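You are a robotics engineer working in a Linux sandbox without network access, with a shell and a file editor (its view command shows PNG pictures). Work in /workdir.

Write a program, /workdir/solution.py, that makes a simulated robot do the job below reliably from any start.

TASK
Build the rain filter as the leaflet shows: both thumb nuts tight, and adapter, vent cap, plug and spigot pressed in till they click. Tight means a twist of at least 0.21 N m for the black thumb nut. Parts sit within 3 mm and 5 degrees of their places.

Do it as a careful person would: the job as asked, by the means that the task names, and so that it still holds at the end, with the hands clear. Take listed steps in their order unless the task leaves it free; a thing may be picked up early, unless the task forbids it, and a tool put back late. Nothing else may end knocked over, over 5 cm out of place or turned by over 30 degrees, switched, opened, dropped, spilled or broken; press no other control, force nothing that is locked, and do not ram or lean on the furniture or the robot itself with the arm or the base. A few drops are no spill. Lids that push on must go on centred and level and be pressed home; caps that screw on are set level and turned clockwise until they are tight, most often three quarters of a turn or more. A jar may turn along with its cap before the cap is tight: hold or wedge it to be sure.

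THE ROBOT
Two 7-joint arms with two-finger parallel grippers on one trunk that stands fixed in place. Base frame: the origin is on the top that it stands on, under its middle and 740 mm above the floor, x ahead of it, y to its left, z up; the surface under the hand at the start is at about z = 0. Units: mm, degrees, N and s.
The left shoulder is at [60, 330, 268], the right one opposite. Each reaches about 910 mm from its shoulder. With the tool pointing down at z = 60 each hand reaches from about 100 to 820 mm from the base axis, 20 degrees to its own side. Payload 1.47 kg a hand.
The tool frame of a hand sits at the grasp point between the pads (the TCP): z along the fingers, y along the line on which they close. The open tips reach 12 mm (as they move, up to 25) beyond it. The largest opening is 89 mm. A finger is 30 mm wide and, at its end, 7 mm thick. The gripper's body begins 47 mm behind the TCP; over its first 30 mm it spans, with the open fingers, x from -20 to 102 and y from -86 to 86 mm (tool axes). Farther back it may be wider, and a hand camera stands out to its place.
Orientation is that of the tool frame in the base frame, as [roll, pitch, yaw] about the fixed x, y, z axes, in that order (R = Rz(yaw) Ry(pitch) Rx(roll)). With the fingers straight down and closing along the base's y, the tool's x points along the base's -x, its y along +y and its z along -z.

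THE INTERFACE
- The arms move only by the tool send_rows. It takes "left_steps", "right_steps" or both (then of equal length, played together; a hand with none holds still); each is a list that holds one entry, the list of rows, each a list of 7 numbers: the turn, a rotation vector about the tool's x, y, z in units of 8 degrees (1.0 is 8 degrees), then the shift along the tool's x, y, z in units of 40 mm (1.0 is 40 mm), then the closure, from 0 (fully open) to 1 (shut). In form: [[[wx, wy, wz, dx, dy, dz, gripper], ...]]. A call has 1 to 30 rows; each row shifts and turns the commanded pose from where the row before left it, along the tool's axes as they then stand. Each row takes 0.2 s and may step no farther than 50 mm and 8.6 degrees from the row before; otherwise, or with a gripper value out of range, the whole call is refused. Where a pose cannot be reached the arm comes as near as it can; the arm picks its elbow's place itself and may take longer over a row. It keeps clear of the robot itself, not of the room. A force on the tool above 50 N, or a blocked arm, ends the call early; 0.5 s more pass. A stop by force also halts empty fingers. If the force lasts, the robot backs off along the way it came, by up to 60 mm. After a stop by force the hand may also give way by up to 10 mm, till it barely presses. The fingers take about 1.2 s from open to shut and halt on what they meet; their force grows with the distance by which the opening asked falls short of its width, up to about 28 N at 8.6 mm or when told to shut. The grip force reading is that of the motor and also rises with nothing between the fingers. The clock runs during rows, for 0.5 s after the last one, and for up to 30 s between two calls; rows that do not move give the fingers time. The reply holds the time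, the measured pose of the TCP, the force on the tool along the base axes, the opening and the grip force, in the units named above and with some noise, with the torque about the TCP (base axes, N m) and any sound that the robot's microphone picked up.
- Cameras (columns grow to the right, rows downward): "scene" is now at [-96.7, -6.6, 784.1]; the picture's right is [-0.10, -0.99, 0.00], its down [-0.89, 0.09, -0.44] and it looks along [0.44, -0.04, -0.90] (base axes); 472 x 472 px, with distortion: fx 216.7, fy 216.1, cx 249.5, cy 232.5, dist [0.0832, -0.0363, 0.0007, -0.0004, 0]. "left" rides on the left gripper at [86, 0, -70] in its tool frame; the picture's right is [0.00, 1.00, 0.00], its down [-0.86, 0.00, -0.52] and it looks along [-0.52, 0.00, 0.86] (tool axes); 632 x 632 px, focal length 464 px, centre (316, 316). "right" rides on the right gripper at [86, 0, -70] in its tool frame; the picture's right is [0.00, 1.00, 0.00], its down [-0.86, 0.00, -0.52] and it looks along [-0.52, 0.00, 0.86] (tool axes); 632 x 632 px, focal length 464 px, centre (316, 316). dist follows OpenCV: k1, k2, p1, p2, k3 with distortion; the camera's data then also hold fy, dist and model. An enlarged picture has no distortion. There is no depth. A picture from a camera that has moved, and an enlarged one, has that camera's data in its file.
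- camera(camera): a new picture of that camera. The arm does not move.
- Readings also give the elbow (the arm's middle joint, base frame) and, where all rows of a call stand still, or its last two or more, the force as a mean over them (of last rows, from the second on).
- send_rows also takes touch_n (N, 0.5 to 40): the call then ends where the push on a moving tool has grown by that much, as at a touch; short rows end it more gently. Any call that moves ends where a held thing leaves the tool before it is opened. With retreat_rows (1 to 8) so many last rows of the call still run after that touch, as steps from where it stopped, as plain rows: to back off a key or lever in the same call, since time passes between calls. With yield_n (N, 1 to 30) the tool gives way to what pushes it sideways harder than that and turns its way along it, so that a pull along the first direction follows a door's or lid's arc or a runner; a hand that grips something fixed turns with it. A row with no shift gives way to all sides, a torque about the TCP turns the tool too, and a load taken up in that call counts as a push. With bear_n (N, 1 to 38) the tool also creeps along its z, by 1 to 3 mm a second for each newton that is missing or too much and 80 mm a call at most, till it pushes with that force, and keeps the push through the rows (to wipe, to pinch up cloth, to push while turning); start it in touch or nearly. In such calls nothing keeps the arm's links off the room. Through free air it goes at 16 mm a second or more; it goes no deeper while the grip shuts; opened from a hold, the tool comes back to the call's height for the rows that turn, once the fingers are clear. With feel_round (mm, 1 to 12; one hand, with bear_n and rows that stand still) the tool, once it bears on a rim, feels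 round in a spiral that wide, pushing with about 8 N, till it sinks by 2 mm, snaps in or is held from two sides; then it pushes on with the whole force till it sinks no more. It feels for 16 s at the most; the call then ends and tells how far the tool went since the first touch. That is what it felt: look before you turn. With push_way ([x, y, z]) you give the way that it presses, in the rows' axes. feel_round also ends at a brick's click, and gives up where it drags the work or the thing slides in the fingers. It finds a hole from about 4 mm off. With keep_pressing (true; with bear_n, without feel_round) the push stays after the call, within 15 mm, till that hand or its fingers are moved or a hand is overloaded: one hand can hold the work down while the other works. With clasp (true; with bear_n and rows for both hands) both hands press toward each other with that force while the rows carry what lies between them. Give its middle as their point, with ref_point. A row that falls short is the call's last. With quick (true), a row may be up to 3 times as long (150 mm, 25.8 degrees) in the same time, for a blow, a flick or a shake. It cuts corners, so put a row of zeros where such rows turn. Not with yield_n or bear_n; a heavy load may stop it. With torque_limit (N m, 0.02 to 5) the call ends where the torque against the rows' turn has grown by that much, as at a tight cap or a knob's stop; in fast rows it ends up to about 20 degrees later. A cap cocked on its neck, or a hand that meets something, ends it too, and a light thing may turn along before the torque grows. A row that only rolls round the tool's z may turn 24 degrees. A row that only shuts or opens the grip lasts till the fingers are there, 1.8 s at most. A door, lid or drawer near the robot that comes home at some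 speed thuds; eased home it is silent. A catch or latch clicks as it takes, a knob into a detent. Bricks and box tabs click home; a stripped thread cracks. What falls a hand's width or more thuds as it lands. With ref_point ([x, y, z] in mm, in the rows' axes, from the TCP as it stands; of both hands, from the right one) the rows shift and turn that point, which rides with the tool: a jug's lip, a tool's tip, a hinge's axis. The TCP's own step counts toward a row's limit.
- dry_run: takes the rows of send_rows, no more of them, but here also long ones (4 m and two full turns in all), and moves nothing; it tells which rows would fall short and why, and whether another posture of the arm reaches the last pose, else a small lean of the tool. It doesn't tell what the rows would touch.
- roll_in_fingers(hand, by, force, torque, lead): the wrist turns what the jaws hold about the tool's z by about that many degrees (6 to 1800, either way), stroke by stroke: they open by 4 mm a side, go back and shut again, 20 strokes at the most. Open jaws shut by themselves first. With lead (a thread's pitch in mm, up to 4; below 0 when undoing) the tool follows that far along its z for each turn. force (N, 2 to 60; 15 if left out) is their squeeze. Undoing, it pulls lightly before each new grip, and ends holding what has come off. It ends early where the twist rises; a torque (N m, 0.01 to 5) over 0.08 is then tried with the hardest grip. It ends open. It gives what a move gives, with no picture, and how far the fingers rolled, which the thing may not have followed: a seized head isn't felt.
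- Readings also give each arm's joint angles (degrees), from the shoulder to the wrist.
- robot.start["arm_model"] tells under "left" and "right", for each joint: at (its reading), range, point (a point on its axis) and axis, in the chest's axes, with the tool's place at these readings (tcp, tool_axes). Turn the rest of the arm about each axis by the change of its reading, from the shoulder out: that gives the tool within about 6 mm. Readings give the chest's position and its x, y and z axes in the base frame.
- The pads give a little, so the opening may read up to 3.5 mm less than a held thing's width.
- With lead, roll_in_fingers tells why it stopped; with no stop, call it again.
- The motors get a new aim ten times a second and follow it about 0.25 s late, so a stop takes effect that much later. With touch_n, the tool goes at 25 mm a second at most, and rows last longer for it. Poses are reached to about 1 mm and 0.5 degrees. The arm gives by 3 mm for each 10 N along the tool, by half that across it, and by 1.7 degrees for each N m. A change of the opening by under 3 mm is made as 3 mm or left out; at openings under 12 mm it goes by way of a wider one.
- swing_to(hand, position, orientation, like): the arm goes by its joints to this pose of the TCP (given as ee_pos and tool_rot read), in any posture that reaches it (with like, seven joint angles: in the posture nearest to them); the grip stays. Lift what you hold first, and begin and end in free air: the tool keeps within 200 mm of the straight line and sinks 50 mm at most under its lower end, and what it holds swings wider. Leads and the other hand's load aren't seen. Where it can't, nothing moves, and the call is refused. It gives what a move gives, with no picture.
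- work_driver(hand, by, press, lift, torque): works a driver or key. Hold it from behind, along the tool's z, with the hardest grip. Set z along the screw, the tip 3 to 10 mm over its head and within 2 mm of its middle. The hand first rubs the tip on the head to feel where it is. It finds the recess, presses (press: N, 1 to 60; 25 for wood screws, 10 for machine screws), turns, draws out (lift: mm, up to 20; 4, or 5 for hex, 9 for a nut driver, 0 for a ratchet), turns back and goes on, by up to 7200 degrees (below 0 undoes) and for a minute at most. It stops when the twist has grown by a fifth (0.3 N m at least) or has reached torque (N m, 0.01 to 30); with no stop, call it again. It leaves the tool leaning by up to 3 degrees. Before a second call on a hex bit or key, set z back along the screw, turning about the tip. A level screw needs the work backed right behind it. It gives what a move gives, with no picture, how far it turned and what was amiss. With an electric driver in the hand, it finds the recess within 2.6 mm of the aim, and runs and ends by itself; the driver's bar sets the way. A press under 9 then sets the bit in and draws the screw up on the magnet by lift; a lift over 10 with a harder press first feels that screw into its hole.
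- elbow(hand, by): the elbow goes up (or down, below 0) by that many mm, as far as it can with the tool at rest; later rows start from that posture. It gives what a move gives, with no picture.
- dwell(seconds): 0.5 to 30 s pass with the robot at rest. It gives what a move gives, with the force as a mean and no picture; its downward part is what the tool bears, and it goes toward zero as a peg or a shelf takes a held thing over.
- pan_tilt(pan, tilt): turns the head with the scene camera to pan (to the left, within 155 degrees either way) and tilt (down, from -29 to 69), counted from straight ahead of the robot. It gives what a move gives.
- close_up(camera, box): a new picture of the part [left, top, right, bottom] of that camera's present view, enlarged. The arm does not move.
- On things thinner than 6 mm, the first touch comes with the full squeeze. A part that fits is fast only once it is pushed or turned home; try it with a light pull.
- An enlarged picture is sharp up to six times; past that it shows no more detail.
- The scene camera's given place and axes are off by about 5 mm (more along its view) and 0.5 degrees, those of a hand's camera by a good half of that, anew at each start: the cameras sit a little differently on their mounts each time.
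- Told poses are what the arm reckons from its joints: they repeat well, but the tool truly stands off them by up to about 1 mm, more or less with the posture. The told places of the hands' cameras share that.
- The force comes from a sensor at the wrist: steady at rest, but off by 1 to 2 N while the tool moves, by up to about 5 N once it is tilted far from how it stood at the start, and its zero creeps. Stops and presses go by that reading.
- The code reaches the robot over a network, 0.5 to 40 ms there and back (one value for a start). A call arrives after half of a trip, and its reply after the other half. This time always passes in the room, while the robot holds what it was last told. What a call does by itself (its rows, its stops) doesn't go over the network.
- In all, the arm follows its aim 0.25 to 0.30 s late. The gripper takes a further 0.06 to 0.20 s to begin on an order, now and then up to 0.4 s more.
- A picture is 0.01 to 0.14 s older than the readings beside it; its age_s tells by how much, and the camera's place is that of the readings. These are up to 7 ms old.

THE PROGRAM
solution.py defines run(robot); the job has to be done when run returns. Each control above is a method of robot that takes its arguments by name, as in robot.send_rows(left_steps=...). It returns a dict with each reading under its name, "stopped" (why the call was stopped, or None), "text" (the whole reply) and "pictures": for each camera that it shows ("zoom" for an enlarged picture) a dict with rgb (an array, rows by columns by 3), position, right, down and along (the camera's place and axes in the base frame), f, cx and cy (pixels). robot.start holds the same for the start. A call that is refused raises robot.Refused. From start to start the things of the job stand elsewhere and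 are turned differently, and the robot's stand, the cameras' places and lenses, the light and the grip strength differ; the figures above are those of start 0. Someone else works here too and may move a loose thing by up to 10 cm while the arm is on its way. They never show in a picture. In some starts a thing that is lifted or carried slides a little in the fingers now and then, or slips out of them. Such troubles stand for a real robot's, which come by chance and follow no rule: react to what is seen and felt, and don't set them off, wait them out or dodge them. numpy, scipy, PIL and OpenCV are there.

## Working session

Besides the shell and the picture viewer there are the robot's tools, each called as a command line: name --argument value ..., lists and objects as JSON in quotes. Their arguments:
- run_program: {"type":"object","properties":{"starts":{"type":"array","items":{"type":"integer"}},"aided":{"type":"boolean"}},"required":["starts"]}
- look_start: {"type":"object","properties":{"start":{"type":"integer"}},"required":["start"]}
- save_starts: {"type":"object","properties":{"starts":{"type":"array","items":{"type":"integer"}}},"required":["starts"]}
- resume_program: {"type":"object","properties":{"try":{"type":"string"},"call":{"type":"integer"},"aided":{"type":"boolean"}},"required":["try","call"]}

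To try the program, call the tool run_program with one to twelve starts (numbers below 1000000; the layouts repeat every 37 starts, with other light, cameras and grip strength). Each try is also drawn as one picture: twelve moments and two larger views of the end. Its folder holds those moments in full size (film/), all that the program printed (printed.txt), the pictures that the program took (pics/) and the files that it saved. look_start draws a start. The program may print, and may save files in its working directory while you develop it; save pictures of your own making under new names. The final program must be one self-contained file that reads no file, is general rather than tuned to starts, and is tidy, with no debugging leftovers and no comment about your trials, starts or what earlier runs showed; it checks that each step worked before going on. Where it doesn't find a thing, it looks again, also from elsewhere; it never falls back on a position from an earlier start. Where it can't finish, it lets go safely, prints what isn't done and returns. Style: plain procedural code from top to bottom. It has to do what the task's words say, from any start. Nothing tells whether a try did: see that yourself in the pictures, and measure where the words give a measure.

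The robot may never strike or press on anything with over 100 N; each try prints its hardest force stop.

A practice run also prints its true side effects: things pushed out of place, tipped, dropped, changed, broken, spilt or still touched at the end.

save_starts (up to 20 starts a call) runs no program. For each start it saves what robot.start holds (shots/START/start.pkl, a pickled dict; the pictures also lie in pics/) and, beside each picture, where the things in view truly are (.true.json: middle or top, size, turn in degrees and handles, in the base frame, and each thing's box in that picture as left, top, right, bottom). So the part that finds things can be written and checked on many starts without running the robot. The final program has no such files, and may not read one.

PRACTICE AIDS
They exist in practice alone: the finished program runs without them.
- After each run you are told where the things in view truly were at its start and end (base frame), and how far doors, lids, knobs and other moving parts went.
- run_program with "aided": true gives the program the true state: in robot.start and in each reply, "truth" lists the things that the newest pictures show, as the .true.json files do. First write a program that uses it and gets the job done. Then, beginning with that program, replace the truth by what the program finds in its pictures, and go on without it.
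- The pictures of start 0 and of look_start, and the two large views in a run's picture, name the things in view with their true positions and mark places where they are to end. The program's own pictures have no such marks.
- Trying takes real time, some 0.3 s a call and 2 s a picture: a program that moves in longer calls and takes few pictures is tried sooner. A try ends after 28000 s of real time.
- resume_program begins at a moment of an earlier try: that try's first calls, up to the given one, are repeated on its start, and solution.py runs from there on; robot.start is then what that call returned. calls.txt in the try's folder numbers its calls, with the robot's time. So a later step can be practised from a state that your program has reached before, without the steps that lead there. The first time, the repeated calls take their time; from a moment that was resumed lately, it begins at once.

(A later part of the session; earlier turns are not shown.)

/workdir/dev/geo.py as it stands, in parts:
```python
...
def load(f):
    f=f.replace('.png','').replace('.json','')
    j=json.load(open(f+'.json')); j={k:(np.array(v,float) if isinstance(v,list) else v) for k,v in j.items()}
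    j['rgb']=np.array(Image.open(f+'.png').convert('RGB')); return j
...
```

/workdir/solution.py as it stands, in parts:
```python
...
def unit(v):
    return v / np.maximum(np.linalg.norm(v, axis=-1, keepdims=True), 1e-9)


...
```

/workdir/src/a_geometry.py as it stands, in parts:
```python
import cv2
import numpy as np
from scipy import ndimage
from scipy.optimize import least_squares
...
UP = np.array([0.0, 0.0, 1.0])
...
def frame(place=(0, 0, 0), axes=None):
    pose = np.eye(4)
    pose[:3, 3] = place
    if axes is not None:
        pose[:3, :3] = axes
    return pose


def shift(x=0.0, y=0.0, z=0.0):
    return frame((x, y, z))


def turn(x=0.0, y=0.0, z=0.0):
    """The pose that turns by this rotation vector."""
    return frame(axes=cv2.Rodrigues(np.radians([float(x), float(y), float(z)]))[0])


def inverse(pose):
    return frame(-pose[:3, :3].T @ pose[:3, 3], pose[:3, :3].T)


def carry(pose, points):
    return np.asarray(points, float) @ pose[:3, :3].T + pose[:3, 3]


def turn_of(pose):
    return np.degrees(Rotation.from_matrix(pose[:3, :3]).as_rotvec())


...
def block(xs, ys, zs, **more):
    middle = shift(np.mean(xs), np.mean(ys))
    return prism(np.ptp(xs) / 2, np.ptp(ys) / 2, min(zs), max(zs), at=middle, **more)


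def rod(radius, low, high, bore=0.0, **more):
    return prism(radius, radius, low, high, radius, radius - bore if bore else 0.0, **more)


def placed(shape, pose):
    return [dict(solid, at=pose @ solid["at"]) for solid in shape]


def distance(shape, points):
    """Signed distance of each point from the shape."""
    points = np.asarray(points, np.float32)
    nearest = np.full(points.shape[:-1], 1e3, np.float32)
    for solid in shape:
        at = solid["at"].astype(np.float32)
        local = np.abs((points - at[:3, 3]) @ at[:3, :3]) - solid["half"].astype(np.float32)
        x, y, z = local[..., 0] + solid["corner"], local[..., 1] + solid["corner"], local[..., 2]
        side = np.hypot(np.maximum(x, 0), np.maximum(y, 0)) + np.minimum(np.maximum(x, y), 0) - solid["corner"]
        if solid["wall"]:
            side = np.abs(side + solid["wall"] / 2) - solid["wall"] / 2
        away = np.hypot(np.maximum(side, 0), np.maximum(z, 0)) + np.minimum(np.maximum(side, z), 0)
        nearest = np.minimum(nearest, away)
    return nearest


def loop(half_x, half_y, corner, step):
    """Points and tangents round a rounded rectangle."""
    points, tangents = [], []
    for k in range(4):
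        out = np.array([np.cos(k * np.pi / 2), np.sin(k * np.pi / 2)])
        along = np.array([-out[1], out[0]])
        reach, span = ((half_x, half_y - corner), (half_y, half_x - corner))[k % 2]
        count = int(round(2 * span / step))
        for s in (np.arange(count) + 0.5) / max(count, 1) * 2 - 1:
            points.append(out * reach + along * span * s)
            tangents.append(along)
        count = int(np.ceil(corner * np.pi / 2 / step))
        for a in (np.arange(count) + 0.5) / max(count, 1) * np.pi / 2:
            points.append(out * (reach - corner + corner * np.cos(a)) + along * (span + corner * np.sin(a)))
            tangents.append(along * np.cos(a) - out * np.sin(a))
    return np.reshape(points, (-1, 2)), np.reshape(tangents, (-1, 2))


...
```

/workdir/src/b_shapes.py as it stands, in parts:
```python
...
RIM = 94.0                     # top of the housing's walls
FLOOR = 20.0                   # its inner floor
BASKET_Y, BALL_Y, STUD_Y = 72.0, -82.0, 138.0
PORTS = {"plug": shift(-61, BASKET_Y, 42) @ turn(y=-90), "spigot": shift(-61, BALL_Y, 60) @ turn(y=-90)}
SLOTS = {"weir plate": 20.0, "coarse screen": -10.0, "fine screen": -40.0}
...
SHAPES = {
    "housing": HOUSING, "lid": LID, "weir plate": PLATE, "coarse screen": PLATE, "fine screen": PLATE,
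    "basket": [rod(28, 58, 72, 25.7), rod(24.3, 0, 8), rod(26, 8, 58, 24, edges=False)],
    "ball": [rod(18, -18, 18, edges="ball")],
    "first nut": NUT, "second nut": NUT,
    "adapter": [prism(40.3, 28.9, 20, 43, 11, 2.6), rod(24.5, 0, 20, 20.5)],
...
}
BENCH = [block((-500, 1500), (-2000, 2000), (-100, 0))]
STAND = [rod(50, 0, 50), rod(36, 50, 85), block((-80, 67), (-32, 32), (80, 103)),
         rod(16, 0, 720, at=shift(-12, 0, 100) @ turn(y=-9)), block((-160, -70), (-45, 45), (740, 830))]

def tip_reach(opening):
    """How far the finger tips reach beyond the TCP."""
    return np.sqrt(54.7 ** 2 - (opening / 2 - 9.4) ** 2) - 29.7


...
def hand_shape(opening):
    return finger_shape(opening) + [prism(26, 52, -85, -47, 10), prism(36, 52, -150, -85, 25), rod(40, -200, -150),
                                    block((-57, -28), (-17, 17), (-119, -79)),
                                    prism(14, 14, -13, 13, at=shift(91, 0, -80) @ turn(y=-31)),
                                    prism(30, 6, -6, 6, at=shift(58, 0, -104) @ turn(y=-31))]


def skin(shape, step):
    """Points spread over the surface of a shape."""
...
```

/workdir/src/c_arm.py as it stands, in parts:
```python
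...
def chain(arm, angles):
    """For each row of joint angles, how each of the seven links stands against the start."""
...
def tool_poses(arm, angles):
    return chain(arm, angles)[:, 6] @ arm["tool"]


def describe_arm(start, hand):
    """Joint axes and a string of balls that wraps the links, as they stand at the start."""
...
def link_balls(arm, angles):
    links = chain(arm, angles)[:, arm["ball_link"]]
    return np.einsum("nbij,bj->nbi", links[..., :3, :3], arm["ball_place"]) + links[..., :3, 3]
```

View /workdir/v/a.png

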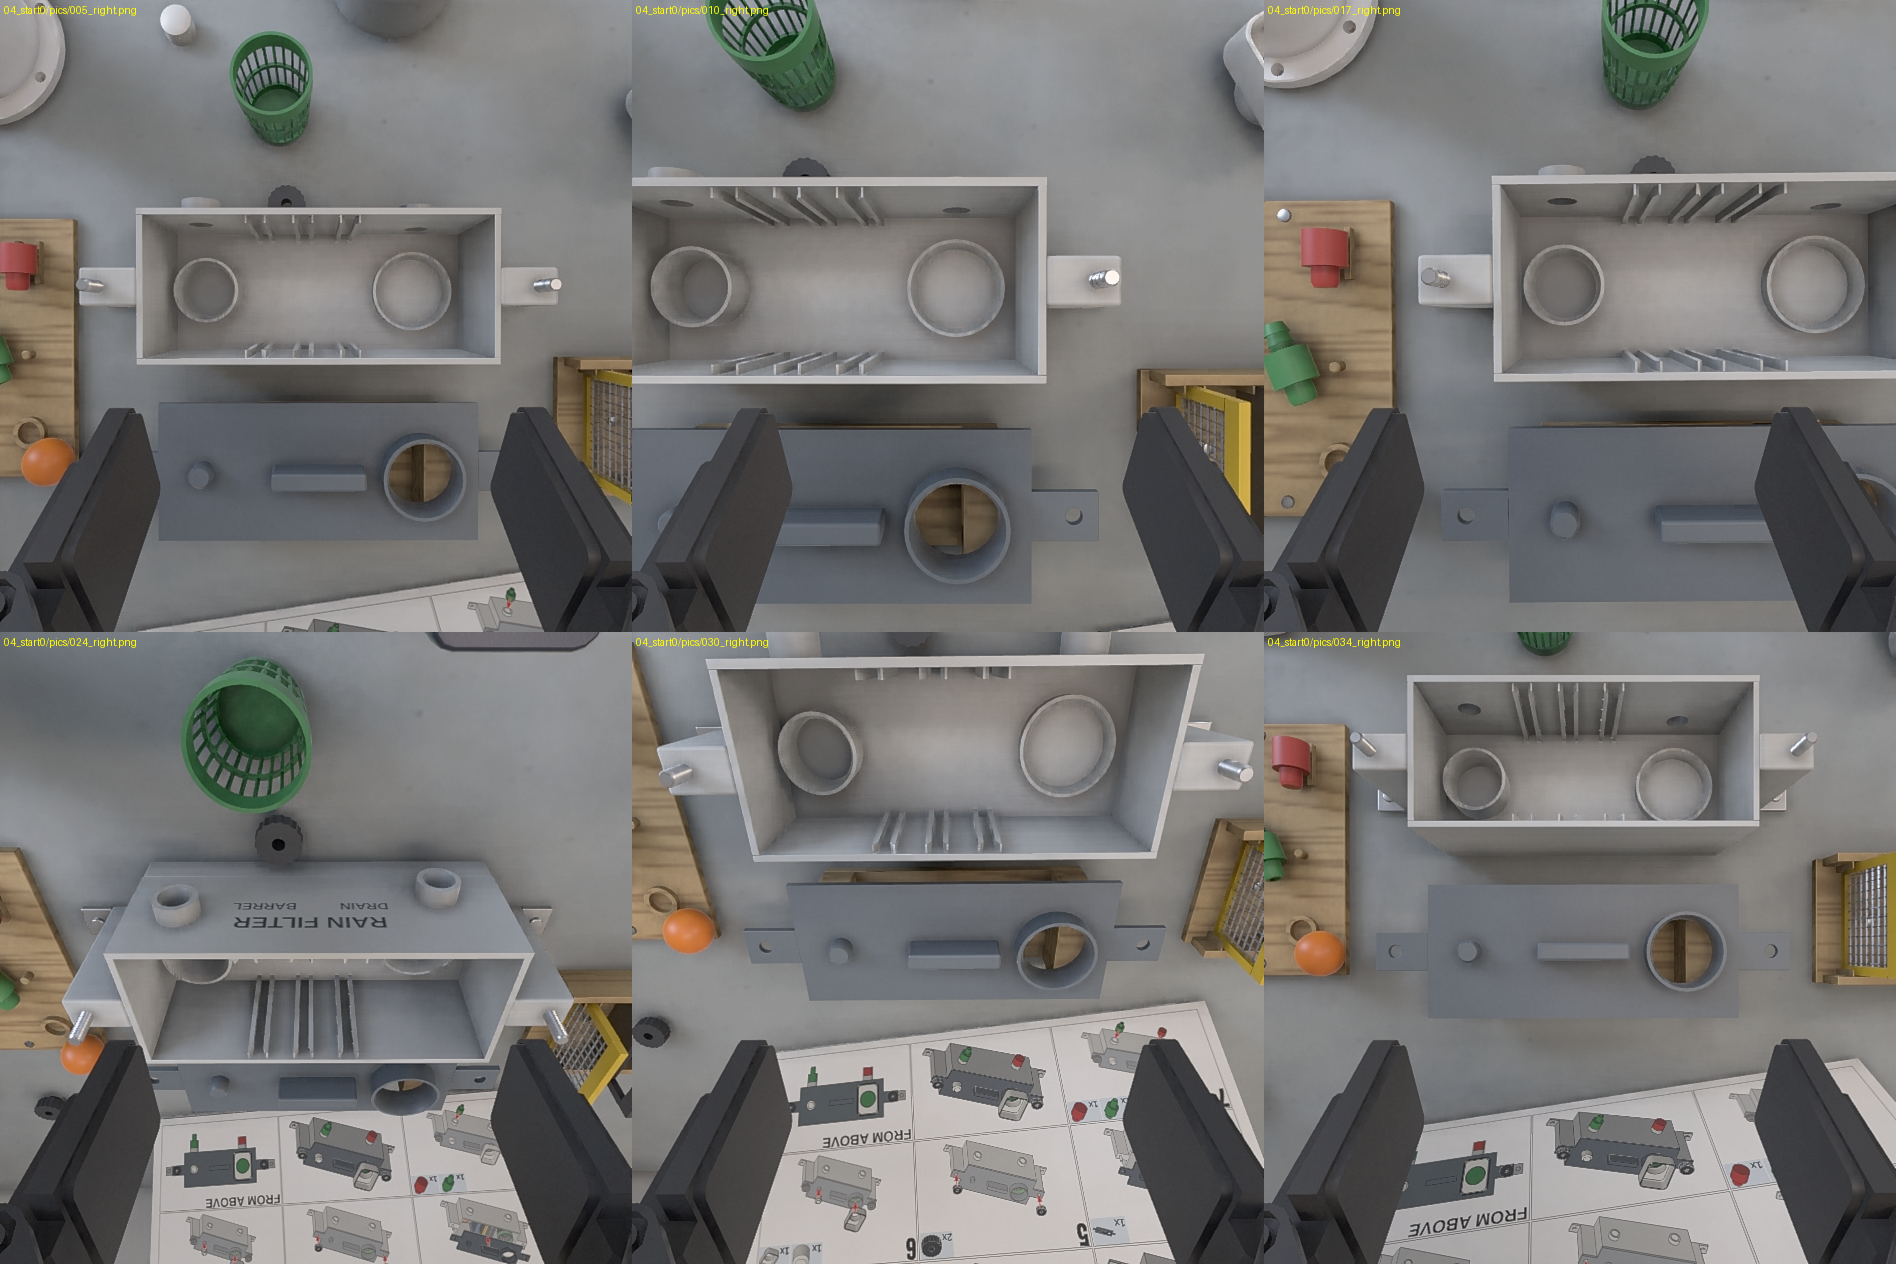

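```bash
cd /workdir; python3 - <<'E'
import re
s=open('src/a_geometry.py').read()
s=s.replace('''import cv2
import numpy as np
''','''from types import SimpleNamespace

import cv2
import numpy as np
''')
s=s.replace('''def placed(shape, pose):''','''def ball(radius, at=None):
    return rod(radius, -radius, radius, at=at, edges="ball")


def placed(shape, pose):''')
s=s.replace('''        x, y, z = local[..., 0] + solid["corner"], local[..., 1] + solid["corner"], local[..., 2]
        side =''','''        x, y, z = local[..., 0] + solid["corner"], local[..., 1] + solid["corner"], local[..., 2]
        if solid["edges"] == "ball":
            nearest = np.minimum(nearest, np.sqrt(x * x + y * y + (z + solid["corner"]) ** 2) - solid["corner"])
            continue
        side =''')
s=s.replace('''def loop(half_x''','''def clearance(shape, points, radii=0.0, enough=30.0):
    """For each set of points (or balls), its least distance from the shape, up to enough."""
    flat = np.asarray(points, np.float32).reshape(-1, 3)
    gaps = np.full(len(flat), 1e3, np.float32)
    low, high, beyond = flat.min(0), flat.max(0), enough + np.max(radii)
    x, y, z = flat.T.copy()
    for solid in shape:
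        middle, reach = solid["at"][:3, 3], np.abs(solid["at"][:3, :3]) @ solid["half"] + beyond
        if (middle + reach > low).all() and (middle - reach < high).all():
            near = np.flatnonzero((np.abs(x - float(middle[0])) < reach[0]) & (np.abs(y - float(middle[1])) < reach[1])
                                  & (np.abs(z - float(middle[2])) < reach[2]))
            gaps[near] = np.minimum(gaps[near], distance([solid], flat[near]))
    return np.minimum((gaps.reshape(np.shape(points)[:-1]) - radii).min(-1), enough)


def loop(half_x''')
s=s.replace('''def turn_of(pose):''','''def carry_each(poses, points):
    return points @ poses[:, :3, :3].transpose(0, 2, 1) + poses[:, None, :3, 3]


def turn_of(pose):''')
open('src/a_geometry.py','w').write(s)
s=open('src/b_shapes.py').read()
s=s.replace('[rod(18, -18, 18, edges="ball")]','[ball(18)]')
s=s.replace('''rod(16, 0, 720, at=shift(-12, 0, 100) @ turn(y=-9)), block((-160, -70), (-45, 45), (740, 830))]''','''rod(16, 0, 720, at=shift(-12, 0, 100) @ turn(y=-9)), block((-160, -70), (-45, 45), (740, 830)),
         *[rod(radius, 0, top, at=shift(60, y)) for y in (-330, 330) for radius, top in ((64, 22), (50, 160))]]''')
s=s.replace('''BENCH = [block((-500, 1500), (-2000, 2000), (-100, 0))]''','''SHAPES["neighbours"] = [block((-150, 600), (-1400, -455), (0, 45)), block((-150, 600), (-1400, -560), (0, 120)),
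                        block((220, 600), (-1400, -470), (0, 270)), block((-300, 600), (400, 1400), (0, 60))]
BENCH = [block((-500, 1500), (-2000, 2000), (-100, 0)), block((735, 900), (-2000, 2000), (0, 1500))]''')
open('src/b_shapes.py','w').write(s)
E
cat >> src/c_arm.py <<'E'


def solve_angles(arm, poses, angles, pull=0.1, rounds=45):
    """From these angles, joint angles that give each pose, and whether they do. A pull keeps the elbow up."""
    angles = np.array(angles, float)
    low, high = arm["range"][:, 0] + JOINT_MARGIN, arm["range"][:, 1] - JOINT_MARGIN
    for k in range(rounds):
        links = chain(arm, angles)
        tools = links[:, 6] @ arm["tool"]
        axes = np.einsum("njab,jb->nja", links[..., :3, :3], arm["axis"])
        points = np.einsum("njab,jb->nja", links[..., :3, :3], arm["point"]) + links[..., :3, 3]
        slopes = np.concatenate([np.cross(axes, tools[:, None, :3, 3] - points) / 250, axes], 2).transpose(0, 2, 1)
        twist = Rotation.from_matrix(poses[:, :3, :3] @ tools[:, :3, :3].transpose(0, 2, 1)).as_rotvec()
        miss = np.c_[(poses[:, :3, 3] - tools[:, :3, 3]) / 250, twist]
        size = np.linalg.norm(miss, axis=1)
        if not pull and size.max() < 2e-4:
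            break
        drift = -np.radians(angles) * (0, 0, 1, 0, 0.15, 0, 0) * pull * (k < rounds - 10)
        wanted = miss * np.minimum(1, 0.5 / np.maximum(size, 1e-9))[:, None] - np.einsum("nij,nj->ni", slopes, drift)
        stiffness = slopes @ slopes.transpose(0, 2, 1) + np.eye(6) * (1e-4 + 0.02 * np.minimum(size, 1))[:, None, None]
        step = np.einsum("nij,ni->nj", slopes, np.linalg.solve(stiffness, wanted[..., None])[..., 0]) + drift
        angles = np.clip(angles + np.degrees(step), low, high)
    return angles, size < 1e-3


def first_angles(arm, poses):
    """A rough posture for each pose: facing it, elbow up, the wrist rolled about right."""
    wrists = poses[:, :3, 3] - 250 * poses[:, :3, 2] - arm["point"][1]
    angles = np.tile([0.0, 0, 0, 100, 0, 80, 0], (len(poses), 1))
    angles[:, 0] = np.degrees(np.arctan2(wrists[:, 1], wrists[:, 0])) * np.sign(arm["axis"][0, 2])
    links = chain(arm, angles)[:, 6]
    twist = Rotation.from_matrix(poses[:, :3, :3] @ (links @ arm["tool"])[:, :3, :3].transpose(0, 2, 1)).as_quat(canonical=True)
    along = np.einsum("ni,ni->n", twist[:, :3], links[:, :3, :3] @ arm["axis"][6])
    angles[:, 6] = np.degrees(2 * np.arctan2(along, twist[:, 3]))
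    return angles


def awkwardness(arm, angles):
    """A cost for postures near the joints' ends, with the elbow swung out or with the arm stretched."""
    room = np.minimum(angles - arm["range"][:, 0], arm["range"][:, 1] - angles)
    return ((np.maximum(1 - room / (30, 25, 30, 22, 30, 25, 45), 0) ** 2).sum(-1) * 4
            + (angles[..., 2] / 60) ** 2 + np.maximum(1 - angles[..., 3] / 60, 0) * 4)
E
sed -i 's|^# ---------------------------------------------------------------- the arms. geometry|&\n\nJOINT_MARGIN = np.array([8, 6, 8, 4, 8, 6, 18])\nPARKED = np.array([-90.0, -20, 0, 110, 0, 90, 0])\n|' src/c_arm.py
cat > src/d_moves.py <<'E'


# ---------------------------------------------------------------- moving an arm

HANDS = ("left", "right")
OPEN = 88.8


class Trouble(Exception):
    """A step did not work."""


def call(job, control, **arguments):
    job.now = getattr(job.robot, control)(**arguments)
    return job.now


def tool(job, hand):
    return frame(job.now[hand + "_ee_pos"], Rotation.from_euler("xyz", job.now[hand + "_tool_rot"], degrees=True).as_matrix())


def posture(job, hand):
    return np.array(job.now[hand + "_joint angles"], float)


def width(job, hand):
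    return job.now[hand + "_grip_width"]


def other(hand):
    return HANDS[hand == "left"]


def room(job, without=()):
    """The shape of everything that stands about."""
    return BENCH + STAND + [solid for name, pose in job.places.items() if name not in without
                            for solid in placed(SHAPES[name], pose)]


def arm_shape(job, hand, angles):
    arm = job.arms[hand]
    balls = [ball(radius, frame(place)) for radius, place in zip(arm["ball_radius"], link_balls(arm, angles)[0])]
    return balls + placed(hand_shape(OPEN), tool_poses(arm, angles)[0])


def hand_points(opening, step):
    solids = hand_shape(opening)
    return np.vstack([skin(solids[:8], step), skin(solids[8:], 14)])


def link_room(arm, angles, obstacles):
    """How far the links stay from the obstacles, and the hand from the arm's own shoulder, in each posture."""
    balls, moving = link_balls(arm, angles), arm["ball_link"] > 0
    inner = arm["ball_link"] < 3
    corners = carry_each(tool_poses(arm, angles), np.array([[0, 0, -20], [0, 50, -50], [0, -50, -50], [75, 0, -80], [0, 0, -130]]))
    own = np.linalg.norm(corners[:, :, None] - balls[:, None, inner], axis=-1) - arm["ball_radius"][inner] - 40
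    return np.minimum(clearance(obstacles, balls[:, moving], arm["ball_radius"][moving]), own.min((1, 2)))


def reach(job, hand, poses, obstacles):
    """For each tool pose, the posture and its cost (infinite where there is none)."""
    arm = job.arms[hand]
    seeds = first_angles(arm, poses)
    seeds = np.vstack([seeds, seeds + (-45, -30, 45, 30, 0, 0, 0), seeds + (45, -30, -45, 30, 0, 0, 0)])
    angles, arrived = solve_angles(arm, np.tile(poses, (3, 1, 1)), seeds, pull=np.repeat([[0.15], [0.0], [0.0]], len(poses), 0))
    cost = np.full(len(angles), np.inf)
    if arrived.any():
        free = link_room(arm, angles[arrived], obstacles)
        cost[arrived] = np.where(free > 8, awkwardness(arm, angles[arrived]) + (30 - free) / 10, np.inf)
    best = cost.reshape(3, -1).argmin(0) * len(poses) + np.arange(len(poses))
    return angles[best], cost[best]


def follow(job, hand, angles, poses):
    """The postures in which the arm passes through these poses from these angles on, or None."""
    postures = []
    for pose in poses:
        angles, arrived = solve_angles(job.arms[hand], pose[None], np.atleast_2d(angles), pull=0, rounds=25)
        if not arrived[0]:
            return None
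        postures.append(angles[0])
    return np.array(postures)


def route(job, hand, goal):
    """Postures that lead clear of everything to the goal posture."""
    arm, begin = job.arms[hand], posture(job, hand)
    name, in_hand = job.held.get(hand, (None, None))
    obstacles = room(job) + arm_shape(job, other(hand), posture(job, other(hand)))
    points = hand_points(width(job, hand), 10)
    if name:
        points = np.vstack([points, carry(in_hand, skin(SHAPES[name], 10))])

    def room_at(angles):
        return np.minimum(link_room(arm, angles, obstacles), clearance(obstacles, carry_each(tool_poses(arm, angles), points)))

    ends = np.array([begin, goal])
    at_ends, end_poses = room_at(ends), tool_poses(arm, ends)
    raised = [solve_angles(arm, shift(z=height) @ end_poses, ends, pull=0.05)[0] for height in (40, 80, 140, 220)]
    raised.append(ends * (1, 0, 0, 0, 0, 0, 1) + (0, -25, 0, 110, 0, 90, 0))
    detours = [[]] + [list(via) for up in raised for via in ([up.mean(0)], up[:1], up[1:], up)]
    chance = np.random.default_rng(0)
    detours += [list(np.clip(raised[k % 5] + chance.normal(0, 8 + k / 4, 7), *(arm["range"].T * 0.93))) for k in range(80)]
    for vias in detours:
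        stops = [begin, *vias, goal]
        path = np.vstack([np.linspace(a, b, int(np.abs(b - a).max() / 2.5) + 2) for a, b in zip(stops, stops[1:])])
        from_ends = np.abs(path[:, None] - ends).max(2)
        needed = np.minimum(18, (at_ends - 1.5 + 0.4 * from_ends).min(1))
        if (room_at(path[::4]) >= needed[::4]).all() and (room_at(path) >= needed).all():
            return stops
    raise Trouble("no free way for the " + hand + " arm")


def travel(job, hand, goal):
    """Swing the arm through free air to a posture."""
    stops = route(job, hand, goal)
    for begin, end in zip(stops, stops[1:]):
        legs = np.abs((end - begin) / (55, 45, 55, 55, 90, 70, 150)).max()
        for angles in np.linspace(begin, end, int(np.ceil(legs)) + 1)[1:] if legs > 0.005 else []:
            pose = tool_poses(job.arms[hand], angles)[0]
            try:
                reply = call(job, "swing_to", hand=hand, position=pose[:3, 3].tolist(), like=angles.tolist(),
                             orientation=Rotation.from_matrix(pose[:3, :3]).as_euler("xyz", degrees=True).tolist())
            except job.robot.Refused as refusal:
                raise Trouble("the " + hand + " arm would not swing: " + str(refusal))
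            if reply["stopped"]:
                raise Trouble("the " + hand + " arm was stopped: " + reply["stopped"])


def park(job, hand):
    if np.abs(posture(job, hand) - PARKED).max() > 5:
        travel(job, hand, PARKED)


def send(job, hand, rows, **options):
    """Send rows of a turn (degrees) and a shift (mm) each, with the grip as last set."""
    rows = [[*(np.array(row, float) / (8, 8, 8, 40, 40, 40)).tolist(), job.closure[hand]] for row in rows]
    return call(job, "send_rows", **{hand + "_steps": [rows]}, **options)


def rows_to(begin, end, step):
    """Rows that take the tool along a straight line."""
    twist, way = turn_of(inverse(begin) @ end), end[:3, 3] - begin[:3, 3]
    count = int(min(30, max(np.linalg.norm(way) / step, np.linalg.norm(twist) / 6, 0) + 1))
    return [[*twist / count, *(begin @ turn(*twist * k / count))[:3, :3].T @ way / count] for k in range(count)]


def glide(job, hand, pose, step=25.0, **options):
    """Move the tool straight to a pose; tell whether something stopped it."""
    return bool(send(job, hand, rows_to(tool(job, hand), pose, step), **options)["stopped"])


def settle(job, hand, pose, within=0.25):
    """Bring the tool, in free air, as exactly to a pose as the arm allows."""
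    for attempt in range(4):
        left_over = inverse(tool(job, hand)) @ pose
        if np.linalg.norm(left_over[:3, 3]) < within and np.linalg.norm(turn_of(left_over)) < within:
            break
        if send(job, hand, rows_to(tool(job, hand), pose, 25.0) + [[0] * 6])["stopped"]:
            raise Trouble("the " + hand + " hand met something")


def set_grip(job, hand, opening):
    job.closure[hand] = float(np.clip(1 - opening / OPEN, 0, 1))
    return send(job, hand, [[0] * 6])
E
python3 - <<'E'
s=open('/workdir/src/c_arm.py').read()
s=s.replace("if not pull and size.max() < 2e-4:","if not np.any(pull) and size.max() < 2e-4:")
open('/workdir/src/c_arm.py','w').write(s)
E
cat > src/e_grips.py <<'E'


# ---------------------------------------------------------------- choosing a grip

def grips_at(point, span, leans, depths, spin=0.0, cost=0.0, upright=0.0):
    """Grips on a point of a part: the tool leans about the closing line and the tips go a depth past the point."""
    return [SimpleNamespace(span=span, cost=cost + abs(abs(lean) - upright) / 12 + rank * 0.8, lean=lean,
                            pose=frame(point) @ turn(z=spin) @ turn(x=180) @ turn(y=lean) @ shift(z=depth - tip_reach(span)))
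            for lean in leans for rank, depth in enumerate(depths)]


def spins(count):
    return np.array([turn(z=360 * k / count) for k in range(count)])


def both_ways(*leans):
    return sorted({side * lean for lean in leans for side in (-1, 1)})


LEANS = both_ways(0, 12, 25, 38, 50, 65, 80)
PLATE_GRIPS = grips_at((0, 0, 62), 6, both_ways(0, 12, 25, 38), (8,))
NUT_GRIPS = grips_at((0, 0, 10), 29.4, LEANS, (6, 3, 0))
STOPPER_GRIPS = grips_at((0, 0, 12), 26, both_ways(30, 45, 60, 70, 80, 90, 100), (8, 5, 2), upright=70)
GRIPS = {
    "basket": grips_at((0, 0, 64), 56, LEANS, (9, 4)),
    "ball": grips_at((0, 0, 0), 36, (0,), (4,)),
    "weir plate": PLATE_GRIPS, "coarse screen": PLATE_GRIPS, "fine screen": PLATE_GRIPS,
    "lid": [grip for spin in (-90, 90) for grip in grips_at((0, 0, 16), 12, both_ways(0, 12, 25), (9, 4), spin)],
    "first nut": NUT_GRIPS, "second nut": NUT_GRIPS,
    "adapter": grips_at((0, 0, 33), 57.8, LEANS, (11, 5)) + grips_at((0, 0, 33), 80.6, LEANS, (11,), 90, cost=3),
    "vent cap": grips_at((0, 0, 9), 24, LEANS, (5, 2, -1)),
    "plug": STOPPER_GRIPS, "spigot": STOPPER_GRIPS,
}
SYMMETRY = {name: spins(2) if name in SLOTS or name == "adapter" else spins(24) for name in GRIPS}
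SYMMETRY["lid"] = spins(1)
SYMMETRY["ball"] = np.array([spin @ turn(y=lean) for spin in spins(24) for lean in both_ways(0, 15, 30)])
SLACKS = (22.0, 13.0, 7.0)


def hand_options(job, name, pose, grip, obstacles, slacks, way_out=None):
    """The tool poses at which this grip fits on a part at a pose, the widest safe opening for each, and their costs."""
    poses = pose @ SYMMETRY[name] @ grip.pose
    poses = poses[poses[:, 2, 2] < -0.12]
    if not len(poses):
        return poses, np.zeros(0), np.zeros(0)
    margin, opening = np.full(len(poses), -np.inf), np.zeros(len(poses))
    floor, others = obstacles[:1], obstacles[1:]
    shut = carry_each(poses, hand_points(grip.span, 4))
    fits = np.flatnonzero((clearance(floor, shut, enough=8) > 2) & (clearance(others, shut, enough=8) > 1))
    for slack in slacks if len(fits) else []:
        wide = min(grip.span + slack, OPEN)
        points = hand_points(wide, 4)
        free = clearance(others, carry_each(poses[fits], np.vstack([points, points[::3] - (0, 0, 20), points[::3] - (0, 0, 45)])), enough=8)
        if way_out is not None:
            free = np.minimum(free, clearance(others, shut[fits, ::2] + way_out, enough=8))
        free = np.minimum(free, (wide - grip.span) / 2 + 1)
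        better = free > margin[fits] + 0.3
        margin[fits[better]], opening[fits[better]] = free[better], wide
    good = margin > 0.7
    tilt = np.degrees(np.arccos(np.clip(-poses[good, 2, 2], -1, 1)))
    return poses[good], opening[good], 8 / (margin[good] + 0.5) + (tilt / 35) ** 2


def best_option(job, hand, options, obstacles, way_out):
    """The cheapest of these options that the arm can reach and leave again."""
    poses, openings, costs = options
    order = np.argsort(costs)[:48]
    angles, arm_costs = reach(job, hand, poses[order], obstacles)
    totals = costs[order] + arm_costs + np.abs(angles[:, 6]) / 200
    for k in np.argsort(totals)[:min(6, np.isfinite(totals).sum())]:
        pose = poses[order[k]]
        backed = follow(job, hand, angles[k], [pose @ shift(z=-back) for back in (30, 60)])
        lifted = follow(job, hand, angles[k], [frame(way_out * part) @ pose for part in (0.5, 1)])
        if backed is not None and lifted is not None and link_room(job.arms[hand], np.vstack([backed, lifted]), obstacles).min() > 5:
            return SimpleNamespace(pose=pose, opening=openings[order[k]], angles=angles[k], cost=totals[k])
    return None


def plan_move(job, name, now, goal, way_in, hands=HANDS, grips=None):
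    """The best hand and grip that take a part from where it is to a goal, which it enters along way_in; or None."""
    obstacles, best = room(job, without=[name]), None
    for grip in sorted(grips or GRIPS[name], key=lambda grip: grip.cost):
        if best and best.cost < grip.cost + 3.5:
            break
        takes = hand_options(job, name, now, grip, obstacles, SLACKS, 40 * UP)
        puts = len(takes[0]) and hand_options(job, name, goal, grip, obstacles, (12.0, 6.0), -way_in / 2)
        for hand in hands if puts and len(puts[0]) else []:
            about = obstacles + arm_shape(job, other(hand), PARKED)
            take = best_option(job, hand, takes, about, 70 * UP)
            put = take and best_option(job, hand, puts, about, -way_in)
            if put and (not best or grip.cost + take.cost + put.cost + (hand != job.working) * 0.7 < best.cost):
                best = SimpleNamespace(hand=hand, grip=grip, take=take, put=put,
                                       cost=grip.cost + take.cost + put.cost + (hand != job.working) * 0.7)
    return best
E
cat > dev/lib.py <<'E'
import glob, pickle, json, sys, time
exec(''.join(open(f).read() for f in sorted(glob.glob('/workdir/src/*.py'))))
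exec(open('/workdir/dev/truth.py').read())
def start_of(k): return pickle.load(open(f'/workdir/shots/{k}/start.pkl','rb'))
def truth_of(k):
    out=[]
    for c in('scene','left','right'):
        for t in json.load(open(f'/workdir/shots/{k}/pics/000_{c}.true.json'))['things']:
            if not any(o['name']==t['name'] and o['centre']==t['centre'] for o in out): out.append(t)
    return out
E
cat > dev/truth.py <<'E'
TRUE={'weir plate':'weir plate','coarse screen':'coarse screen','fine screen':'fine screen','leaf basket':'basket','float ball':'ball','filter lid':'lid',
 'downspout adapter':'adapter','vent cap':'vent cap','drain plug':'plug','hose spigot':'spigot','filter leaflet':'leaflet','black thumb nut':'first nut'}
MID={'basket':36,'ball':0,'lid':13.5,'adapter':21.5,'vent cap':9.5,'plug':4.5,'spigot':14,'first nut':8,'second nut':8,'weir plate':36,'coarse screen':36,'fine screen':36}
def true_places(things):
    P={}
    for t in things:
        n=TRUE.get(t['name'])
        if not n: continue
        if n=='first nut' and n in P: n='second nut'
        c=np.array(t['centre'],float)
        if n=='leaflet': P[n]=shift(c[0],c[1])@turn(z=t['yaw']+90)@shift(-96.5); continue
        R=turn(z=t['yaw'])@turn(x=t['tilt'])@turn(z=90)
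        if n=='ball': R=np.eye(4)
        P[n]=frame(c)@R@shift(z=-MID[n])
        if t['tilt']==0 and n not in('ball',): P[n][2,3]=t['foot_top_z'][0]
    return P
def true_fixtures(P):
    H=shift(260,round(P['lid'][1,3]))
    return {'housing':H,'stand':H@shift(130),'rack':H@shift(105,260),'board':H@shift(45,-268),'neighbours':H}
def goals(H):
    L=H@shift(z=RIM)
    G={'basket':(H@shift(0,BASKET_Y,FLOOR),-85*UP),'ball':(H@shift(0,BALL_Y,50.5),-75*UP)}
    for n,y in SLOTS.items(): G[n]=(H@shift(0,y,FLOOR),-85*UP)
    G['lid']=(L,-35*UP)
    G['first nut']=(L@shift(0,STUD_Y,3),-35*UP); G['second nut']=(L@shift(0,-STUD_Y,3),-35*UP)
    G['adapter']=(L@shift(0,BASKET_Y,3),-35*UP); G['vent cap']=(L@shift(0,BALL_Y,3),-35*UP)
    for n,p in PORTS.items(): G[n]=(H@p,np.array([25.,0,0]))
    return G
E
cat > dev/plan_all.py <<'E'
exec(open('/workdir/dev/lib.py').read())
for k in map(int,sys.argv[1:]) if len(sys.argv)>1 else range(37):
    st=start_of(k); P=true_places(truth_of(k)); P.update(true_fixtures(P))
    job=SimpleNamespace(now=st,arms={h:describe_arm(st,h) for h in HANDS},places=P,held={},working='right')
    out=[];t=time.time()
    for n,(g,w) in goals(P['housing']).items():
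        if n not in P: out.append(n[:6]+':?'); continue
        p=plan_move(job,n,P[n],g,w)
        if p: job.working=p.hand; out.append(f'{n[:5]}:{p.hand[0]}{p.grip.lean}/{p.cost:.0f}')
        else: out.append(f'{n[:5]}:NONE{P[n][:3,3].round().astype(int).tolist()}')
        P[n]=g
    print(k,int(P['housing'][1,3]),f'{time.time()-t:.0f}s',' '.join(out),flush=True)
E
python3 dev/plan_all.py 0 1 2 16
```

```text
0 -60 4s baske:l0/4 ball:l0/4 weir :l0/3 coars:l0/3 fine :l0/3 lid:l0/2 first:r0/3 secon:l-12/6 adapt:r-12/9 vent :l0/3 plug:NONE[246, -292, 25] spigo:NONE[320, -313, 21]
1 -60 3s baske:r0/4 ball:l0/5 weir :l0/3 coars:l0/3 fine :l0/3 lid:l0/2 first:r0/3 secon:r0/4 adapt:r0/3 vent :r0/3 plug:NONE[250, -336, 21] spigo:NONE[247, -364, 25]
2 -160 3s baske:r0/4 ball:l0/6 weir :l0/3 coars:l0/3 fine :l0/3 lid:l0/2 first:l0/2 secon:l12/4 adapt:r0/4 vent :r0/5 plug:? spigot:?
16 440 5s baske:l0/5 ball:NONE[476, 376, 18] weir :l-12/4 coars:l-12/4 fine :l-12/4 lid:l0/4 first:l0/5 secon:r0/3 adapt:l0/4 vent :l0/5 plug:NONE[310, 167, 21] spigo:NONE[253, 167, 21]
```

```bash
cd /workdir; cat > dev/t1.py <<'E'
exec(open('/workdir/dev/lib.py').read())
k=int(sys.argv[1]); n=sys.argv[2]
st=start_of(k); P=true_places(truth_of(k)); P.update(true_fixtures(P))
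job=SimpleNamespace(now=st,arms={h:describe_arm(st,h) for h in HANDS},places=P,held={},working='right')
G=goals(P['housing'])
for m,(g,w) in G.items():
    if m==n: break
    P[m]=g
g,w=G[n]; ob=room(job,[n]); print(P[n].round(2))
for grip in sorted(GRIPS[n],key=lambda g:g.cost):
    a=hand_options(job,n,P[n],grip,ob,SLACKS,40*UP); b=hand_options(job,n,g,grip,ob,(12.,6.),-w/2)
    s=''
    if len(a[0]) and len(b[0]):
        for h in HANDS:
            ab=ob+arm_shape(job,other(h),PARKED)
            t=best_option(job,h,a,ab,70*UP); p=best_option(job,h,b,ab,-w)
            s+=f' {h} {t and (round(t.cost,1),t.angles.round().tolist())} {p and (round(p.cost,1),p.angles.round().tolist())}'
    print(grip.lean,round(grip.cost,1),len(a[0]),len(b[0]),s)
E
python3 dev/t1.py 0 plug; python3 dev/t1.py 16 ball
```

```text
[[   0.    -0.    -1.   246.5]
 [  -0.     1.    -0.  -292. ]
 [   1.     0.     0.    25. ]
 [   0.     0.     0.     1. ]]
-70 0.0 1 0 
70 0.0 0 0 
-70 0.8 1 0 
70 0.8 0 0 
-80 0.8 1 0 
-60 0.8 1 0 
60 0.8 0 0 
80 0.8 1 0 
-70 1.6 3 0 
70 1.6 1 0 
-80 1.6 3 0 
-60 1.6 1 0 
60 1.6 0 0 
80 1.6 2 0 
-90 1.7 3 0 
90 1.7 3 0 
-45 2.1 0 0 
45 2.1 0 0 
-80 2.4 4 0 
-60 2.4 1 0 
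60 2.4 0 0 
80 2.4 2 0 
-90 2.5 3 0 
90 2.5 3 0 
-100 2.5 1 0 
100 2.5 1 0 
-45 2.9 0 1 
45 2.9 0 0 
-90 3.3 4 0 
90 3.3 4 0 
-100 3.3 2 0 
100 3.3 2 0 
-30 3.3 0 0 
30 3.3 0 0 
-45 3.7 0 1 
45 3.7 0 0 
-100 4.1 3 0 
100 4.1 3 0 
-30 4.1 0 0 
30 4.1 0 0 
-30 4.9 0 0 
30 4.9 0 0 
[[  1.   0.   0. 476.]
 [  0.   1.   0. 376.]
 [  0.   0.   1.  18.]
 [  0.   0.   0.   1.]]
0 0.0 74 6  left (np.float64(1.0), [-6.0, 11.0, 0.0, 140.0, 0.0, 29.0, -6.0]) None right None None
```

```bash
cd /workdir; sed -i 's/STOPPER_GRIPS = grips_at((0, 0, 12)/STOPPER_GRIPS = grips_at((0, 0, 20)/; s/for lean in both_ways(0, 15, 30)\])/for lean in both_ways(0, 8, 16, 30)])/' src/e_grips.py; (python3 dev/plan_all.py $(seq 0 18) > /tmp/p1.txt &  python3 dev/plan_all.py $(seq 19 36) > /tmp/p2.txt; wait); cat /tmp/p1.txt /tmp/p2.txt
```

```text
0 -60 7s baske:l0/4 ball:l0/4 weir :l0/3 coars:l0/3 fine :l0/3 lid:l0/2 first:r0/3 secon:l-12/6 adapt:r-12/9 vent :l0/3 plug:l-90/6 spigo:l-90/7
1 -60 6s baske:r0/4 ball:l0/5 weir :l0/3 coars:l0/3 fine :l0/3 lid:l0/2 first:r0/3 secon:r0/4 adapt:r0/3 vent :r0/3 plug:r80/11 spigo:l-90/8
2 -160 3s baske:r0/4 ball:r0/7 weir :r0/4 coars:l0/4 fine :l0/3 lid:l0/2 first:l0/2 secon:l12/4 adapt:r0/4 vent :r0/5 plug:? spigot:?
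3 -60 9s baske:r0/4 ball:r0/4 weir :r0/3 coars:r0/3 fine :r0/3 lid:l0/3 first:l0/2 secon:l0/3 adapt:l-12/7 vent :r-25/11 plug:l-90/7 spigo:l-90/8
4 40 5s baske:r0/4 ball:NONE[186, -332, 18] weir :l0/4 coars:l0/3 fine :l0/3 lid:l0/2 first:l0/3 secon:l0/3 adapt:r0/5 vent :r0/3 plug:l80/7 spigo:l-90/5
5 -60 5s baske:r0/4 ball:l0/5 weir :l0/3 coars:l0/3 fine :l0/3 lid:l0/2 first:l0/2 secon:r0/4 adapt:r0/3 vent :r0/3 plug:l-90/8 spigo:l-90/8
6 -160 2s baske:r0/4 ball:r0/7 weir :r0/4 coars:l0/4 fine :l0/3 lid:l0/2 first:l0/2 secon:l12/4 adapt:r0/4 vent c:? plug:? spigot:?
7 -160 6s baske:r0/4 ball:r0/7 weir :r0/4 coars:l0/4 fine :l0/3 lid:l0/2 first:l0/3 secon:r0/5 adapt:r-12/7 vent :l0/4 plug:NONE[259, -439, 21] spigo:r90/9
8 40 7s baske:r12/6 ball:r0/4 weir :l0/4 coars:l0/3 fine :l0/3 lid:l0/2 first:r0/3 secon:r0/2 adapt:r0/3 vent :r0/6 plug:r-90/7 spigo:r-90/5
9 40 4s baske:r0/4 ball:r0/4 weir :l0/4 coars:l0/3 fine :l0/3 lid:l0/2 first:r0/3 secon:r0/2 adapt:l0/4 vent :l0/4 plug:l80/5 spigo:l-90/6
10 -60 4s baske:r0/4 ball:l0/4 weir :l0/3 coars:l0/3 fine :l0/3 lid:l0/2 first:r0/3 second:? adapt:r0/3 vent :r0/3 plug:r80/5 spigo:l-100/10
11 140 7s baske:l0/6 ball:l0/4 weir :l0/4 coars:l0/3 fine :l0/3 lid:l0/3 first:r0/3 secon:r0/3 adapt:l0/4 vent :l0/3 plug:r70/6 spigo:l-80/5
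12 -10 5s baske:r0/4 ball:l0/5 weir :l0/3 coars:l0/3 fine :l0/3 lid:l0/2 first:l0/2 secon:l0/2 adapt:r12/6 vent :r0/3 plug:r80/5 spigo:l-90/7
13 40 5s baske:l0/5 ball:l0/4 weir :l0/3 coars:l0/3 fine :l0/3 lid:l0/2 first:l0/3 secon:l0/3 adapt:r12/5 vent :l25/10 plug:l70/5 spigo:l-90/5
14 -60 6s baske:r0/4 ball:r0/4 weir :r0/3 coars:r0/3 fine :r0/3 lid:l0/3 first:l0/3 secon:r0/4 adapt:r0/3 vent :NONE[214, -215, 0] plug:r-90/6 spigo:l-90/8
15 40 4s baske:r0/4 ball:l0/4 weir :l0/3 coars:l0/3 fine :l0/3 lid:l0/2 first:l0/3 secon:l0/3 adapt:l-25/8 vent :l0/3 plug:l70/4 spigo:l-90/6
16 440 9s baske:l0/5 ball:NONE[476, 376, 18] weir :l-12/4 coars:l-12/4 fine :l-12/4 lid:l0/4 first:l0/5 secon:r0/3 adapt:l0/4 vent :l0/5 plug:l80/8 spigo:r-80/11
17 -60 7s baske:r0/4 ball:l0/5 weir :l0/3 coars:l0/3 fine :l0/3 lid:l0/2 first:r0/3 secon:r0/4 adapt:r-12/8 vent :r0/3 plug:l-90/7 spigo:l-90/7
18 -60 3s baske:r0/4 ball:l0/5 weir :l0/3 coars:l0/3 fine :l0/3 lid:l0/2 first:r0/3 secon:l0/3 adapt:r0/5 vent c:? plug:l-90/8 spigot:?
19 140 6s baske:r0/4 ball:r0/4 weir :l0/4 coars:l0/3 fine :l0/3 lid:l0/3 first:r0/3 secon:r0/2 adapt:l-25/9 vent :l0/6 plug:l70/8 spigo:l70/4
20 -160 6s baske:l0/4 ball:r0/7 weir :r0/4 coars:l0/4 fine :l0/3 lid:l0/2 first:r0/3 secon:r0/5 adapt:r0/4 vent :r-12/6 plug:NONE[248, -392, 25] spigo:r70/6
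21 -110 6s baske:r0/4 ball:r0/5 weir :r0/3 coars:r0/3 fine :r0/3 lid:l0/3 first:r0/5 secon:l0/3 adapt:l0/4 vent :l12/6 plug:? spigo:r-100/9
22 40 4s baske:r0/4 ball:l0/5 weir :l0/3 coars:l0/3 fine :l0/3 lid:l0/2 first:r0/4 secon:l0/3 adapt:l0/3 vent :l0/3 plug:l80/7 spigo:l70/5
23 -60 5s baske:r0/4 ball:l0/4 weir :l0/3 coars:l0/3 fine :l0/3 lid:l0/2 first:r0/3 secon:l0/3 adapt:r-12/6 vent :r0/3 plug:l-80/5 spigo:l90/6
24 -160 5s baske:l0/4 ball:l0/4 weir :l0/3 coars:l0/3 fine :l0/3 lid:l0/2 first:l0/2 secon:r0/5 adapt:r0/3 vent :r0/4 plug:? spigo:r-90/8
25 -360 7s baske:l0/5 ball:r0/7 weir :r-12/5 coars:r-12/4 fine :r-12/4 lid:r0/5 first:r0/4 secon:r0/3 adapt:l0/5 vent :r0/4 plug:r90/7 spigo:r-90/7
26 40 7s baske:r0/6 ball:r0/4 weir :l0/4 coars:l0/3 fine :l0/3 lid:l0/2 first:l-12/5 secon:l-12/4 adapt:l0/3 vent :l0/3 plug:l70/5 spigo:l-90/6
27 140 4s baske:r0/4 ball:r0/4 weir :l0/4 coars:l0/3 fine :l0/3 lid:l0/3 first:r0/3 secon:r0/3 adapte:? vent :NONE[232, -44, 12] plug:r-80/7 spigo:r-90/6
28 -60 4s baske:r0/4 ball:r0/7 weir :r0/3 coars:r0/3 fine :r0/3 lid:l0/3 first:l0/2 secon:l-12/5 adapt:r0/4 vent :r0/3 plug:l-90/10 spigo:l-90/7
29 40 6s baske:r12/7 ball:l0/4 weir :l0/3 coars:l0/3 fine :l0/3 lid:l0/2 first:r0/5 secon:r0/2 adapt:r0/5 vent :l0/4 plug:l80/5 spigo:l-80/4
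30 -60 5s baske:r0/4 ball:l0/4 weir :l0/3 coars:l0/3 fine :l0/3 lid:l0/2 first:l0/2 secon:l0/3 adapt:r0/4 vent :r0/3 plug:l-90/9 spigo:l-90/8
31 40 7s baske:l0/5 ball:l0/4 weir :l0/3 coars:l0/3 fine :l0/3 lid:l0/2 first:l0/3 secon:r0/3 adapt:r-12/6 vent :r0/3 plug:l80/6 spigo:l-90/6
32 40 5s baske:r0/4 ball:r0/4 weir :l0/4 coars:l0/3 fine :l0/3 lid:l0/2 first:l0/3 secon:l0/3 adapt:r-25/11 vent :l0/3 plug:l70/4 spigo:l-90/5
33 -360 8s baske:l0/5 ball:r0/7 weir :r-12/5 coars:r-12/4 fine :r-12/4 lid:r0/5 first:r0/4 secon:r0/3 adapt:r0/4 vent :r0/4 plug:r90/7 spigo:r70/5
34 440 10s basket:? ball:NONE[478, 446, 18] weir :l-12/4 coars:l-12/4 fine :l-12/4 lid:l0/4 first:l-12/6 secon:r0/4 adapte:? vent :r12/6 plug:l-70/6 spigo:l90/9
35 -160 4s baske:r0/4 ball:r0/7 weir :r0/4 coars:l0/4 fine :l0/3 lid:l0/2 first:r0/3 secon:r0/5 adapt:r0/3 vent :r0/4 plug:r-90/8 spigot:?
36 -110 7s baske:r0/4 ball:l0/5 weir :l0/3 coars:l0/3 fine :l0/3 lid:l0/2 first:r0/3 secon:l0/3 adapt:r0/4 vent :l0/3 plug:l-90/7 spigo:r-100/9
```

```bash
cd /workdir; cat > dev/exp1.py <<'E'

def brief(r,h):
    keep=[l for l in r['text'].split('\n') if not any(l.startswith(k) for k in('left_','right_','chest','head','time_s','truth'))]
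    return f"t={r['time_s']} p={r[h+'_ee_pos']} rot={r[h+'_tool_rot']} F={r[h+'_force']} M={r[h+'_ft_torque']} w={r[h+'_grip_width']} g={r[h+'_grasp_force']} q={np.round(r[h+'_joint angles']).astype(int).tolist()} stop={r['stopped']} {' | '.join(keep)[:400]}"
def say(job,h,m): print('  ',m,brief(job.now,h))
def snap(job,c):
    r=call(job,'camera',camera=c)
    return r
def pick(job,name,plan):
    h=plan.hand; take=plan.take
    park(job,other(h)); job.working=h
    set_grip(job,h,take.opening)
    hover=take.pose@shift(z=-60)
    travel(job,h,follow(job,h,take.angles,[take.pose@shift(z=-30),hover])[-1]); say(job,h,'hover')
    snap(job,h)
    glide(job,h,take.pose@shift(z=-25)); settle(job,h,take.pose@shift(z=-25)); say(job,h,'settled %s'%(take.pose@shift(z=-25))[:3,3].round(1))
    glide(job,h,take.pose,touch_n=6); say(job,h,'down %s'%take.pose[:3,3].round(1))
    set_grip(job,h,plan.grip.span-9); say(job,h,'shut')
    job.held[h]=(name,inverse(tool(job,h))@job.places.pop(name))
    glide(job,h,shift(z=85 if name in SLOTS else 45)@tool(job,h)); say(job,h,'lifted')
    snap(job,h)
def bring(job,name,plan,way):
    h=plan.hand; put=plan.put
    travel(job,h,follow(job,h,put.angles,[frame(-way*k)@put.pose for k in(.5,1)])[-1])
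    settle(job,h,frame(-way)@put.pose); say(job,h,'above')
    snap(job,h)
def leave(job,name,plan,goal):
    h=plan.hand
    set_grip(job,h,plan.put.opening); say(job,h,'open')
    job.held.pop(h,None); job.places[name]=goal
    glide(job,h,tool(job,h)@shift(z=-60)); say(job,h,'back')
    r=snap(job,h)
    print('   truth',[(t['centre'],t['yaw'],t['tilt']) for t in r.get('truth',[]) if TRUE.get(t['name'])==name.replace('second','first')],'goal',goal[:3,3])
def run(robot):
    st=robot.start
    P=true_places(st['truth']); P.update(true_fixtures(P))
    job=SimpleNamespace(robot=robot,now=st,arms={h:describe_arm(st,h) for h in HANDS},places=P,held={},working='right',closure={'left':0.,'right':0.})
    for name,(goal,way) in goals(P['housing']).items():
        plan=plan_move(job,name,P[name],goal,way); h=plan.hand
        print(name,h,plan.grip.lean,plan.take.opening,plan.put.opening,plan.take.angles.round(),plan.put.angles.round())
        pick(job,name,plan); bring(job,name,plan,way); T=plan.put.pose; d=unit(way)
        if name=='ball': glide(job,h,T,touch_n=4); say(job,h,'in %s'%T[:3,3].round(1))
        else:
            glide(job,h,frame(d*2)@T,touch_n=6); say(job,h,'in %s'%T[:3,3].round(1))
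        if 'nut' in name:
            snap(job,h)
            for k in range(8):
                r=call(job,'roll_in_fingers',hand=h,by=360,lead=1.25,force=15,torque=0.25); say(job,h,'roll')
                if r['stopped'] or 'twist' in r['text']: break
        if name in('adapter','vent cap','plug','spigot'):
            for k in range(5):
                glide(job,h,frame(d*3)@tool(job,h),step=1,touch_n=10); say(job,h,'push')
                if 'click' in job.now['text'] or np.linalg.norm(job.now[h+'_force'])>36: break
            snap(job,h)
        leave(job,name,plan,goal)
E
cat > dev/build.sh <<'E'
#!/bin/bash
# build.sh [extra files]: solution.py from src and the extras
cd /workdir; cat src/*.py "$@" > solution.py; python3 -m py_compile solution.py && wc -l solution.py
E
chmod +x dev/build.sh; dev/build.sh dev/truth.py dev/exp1.py
```

```text
717 solution.py
```

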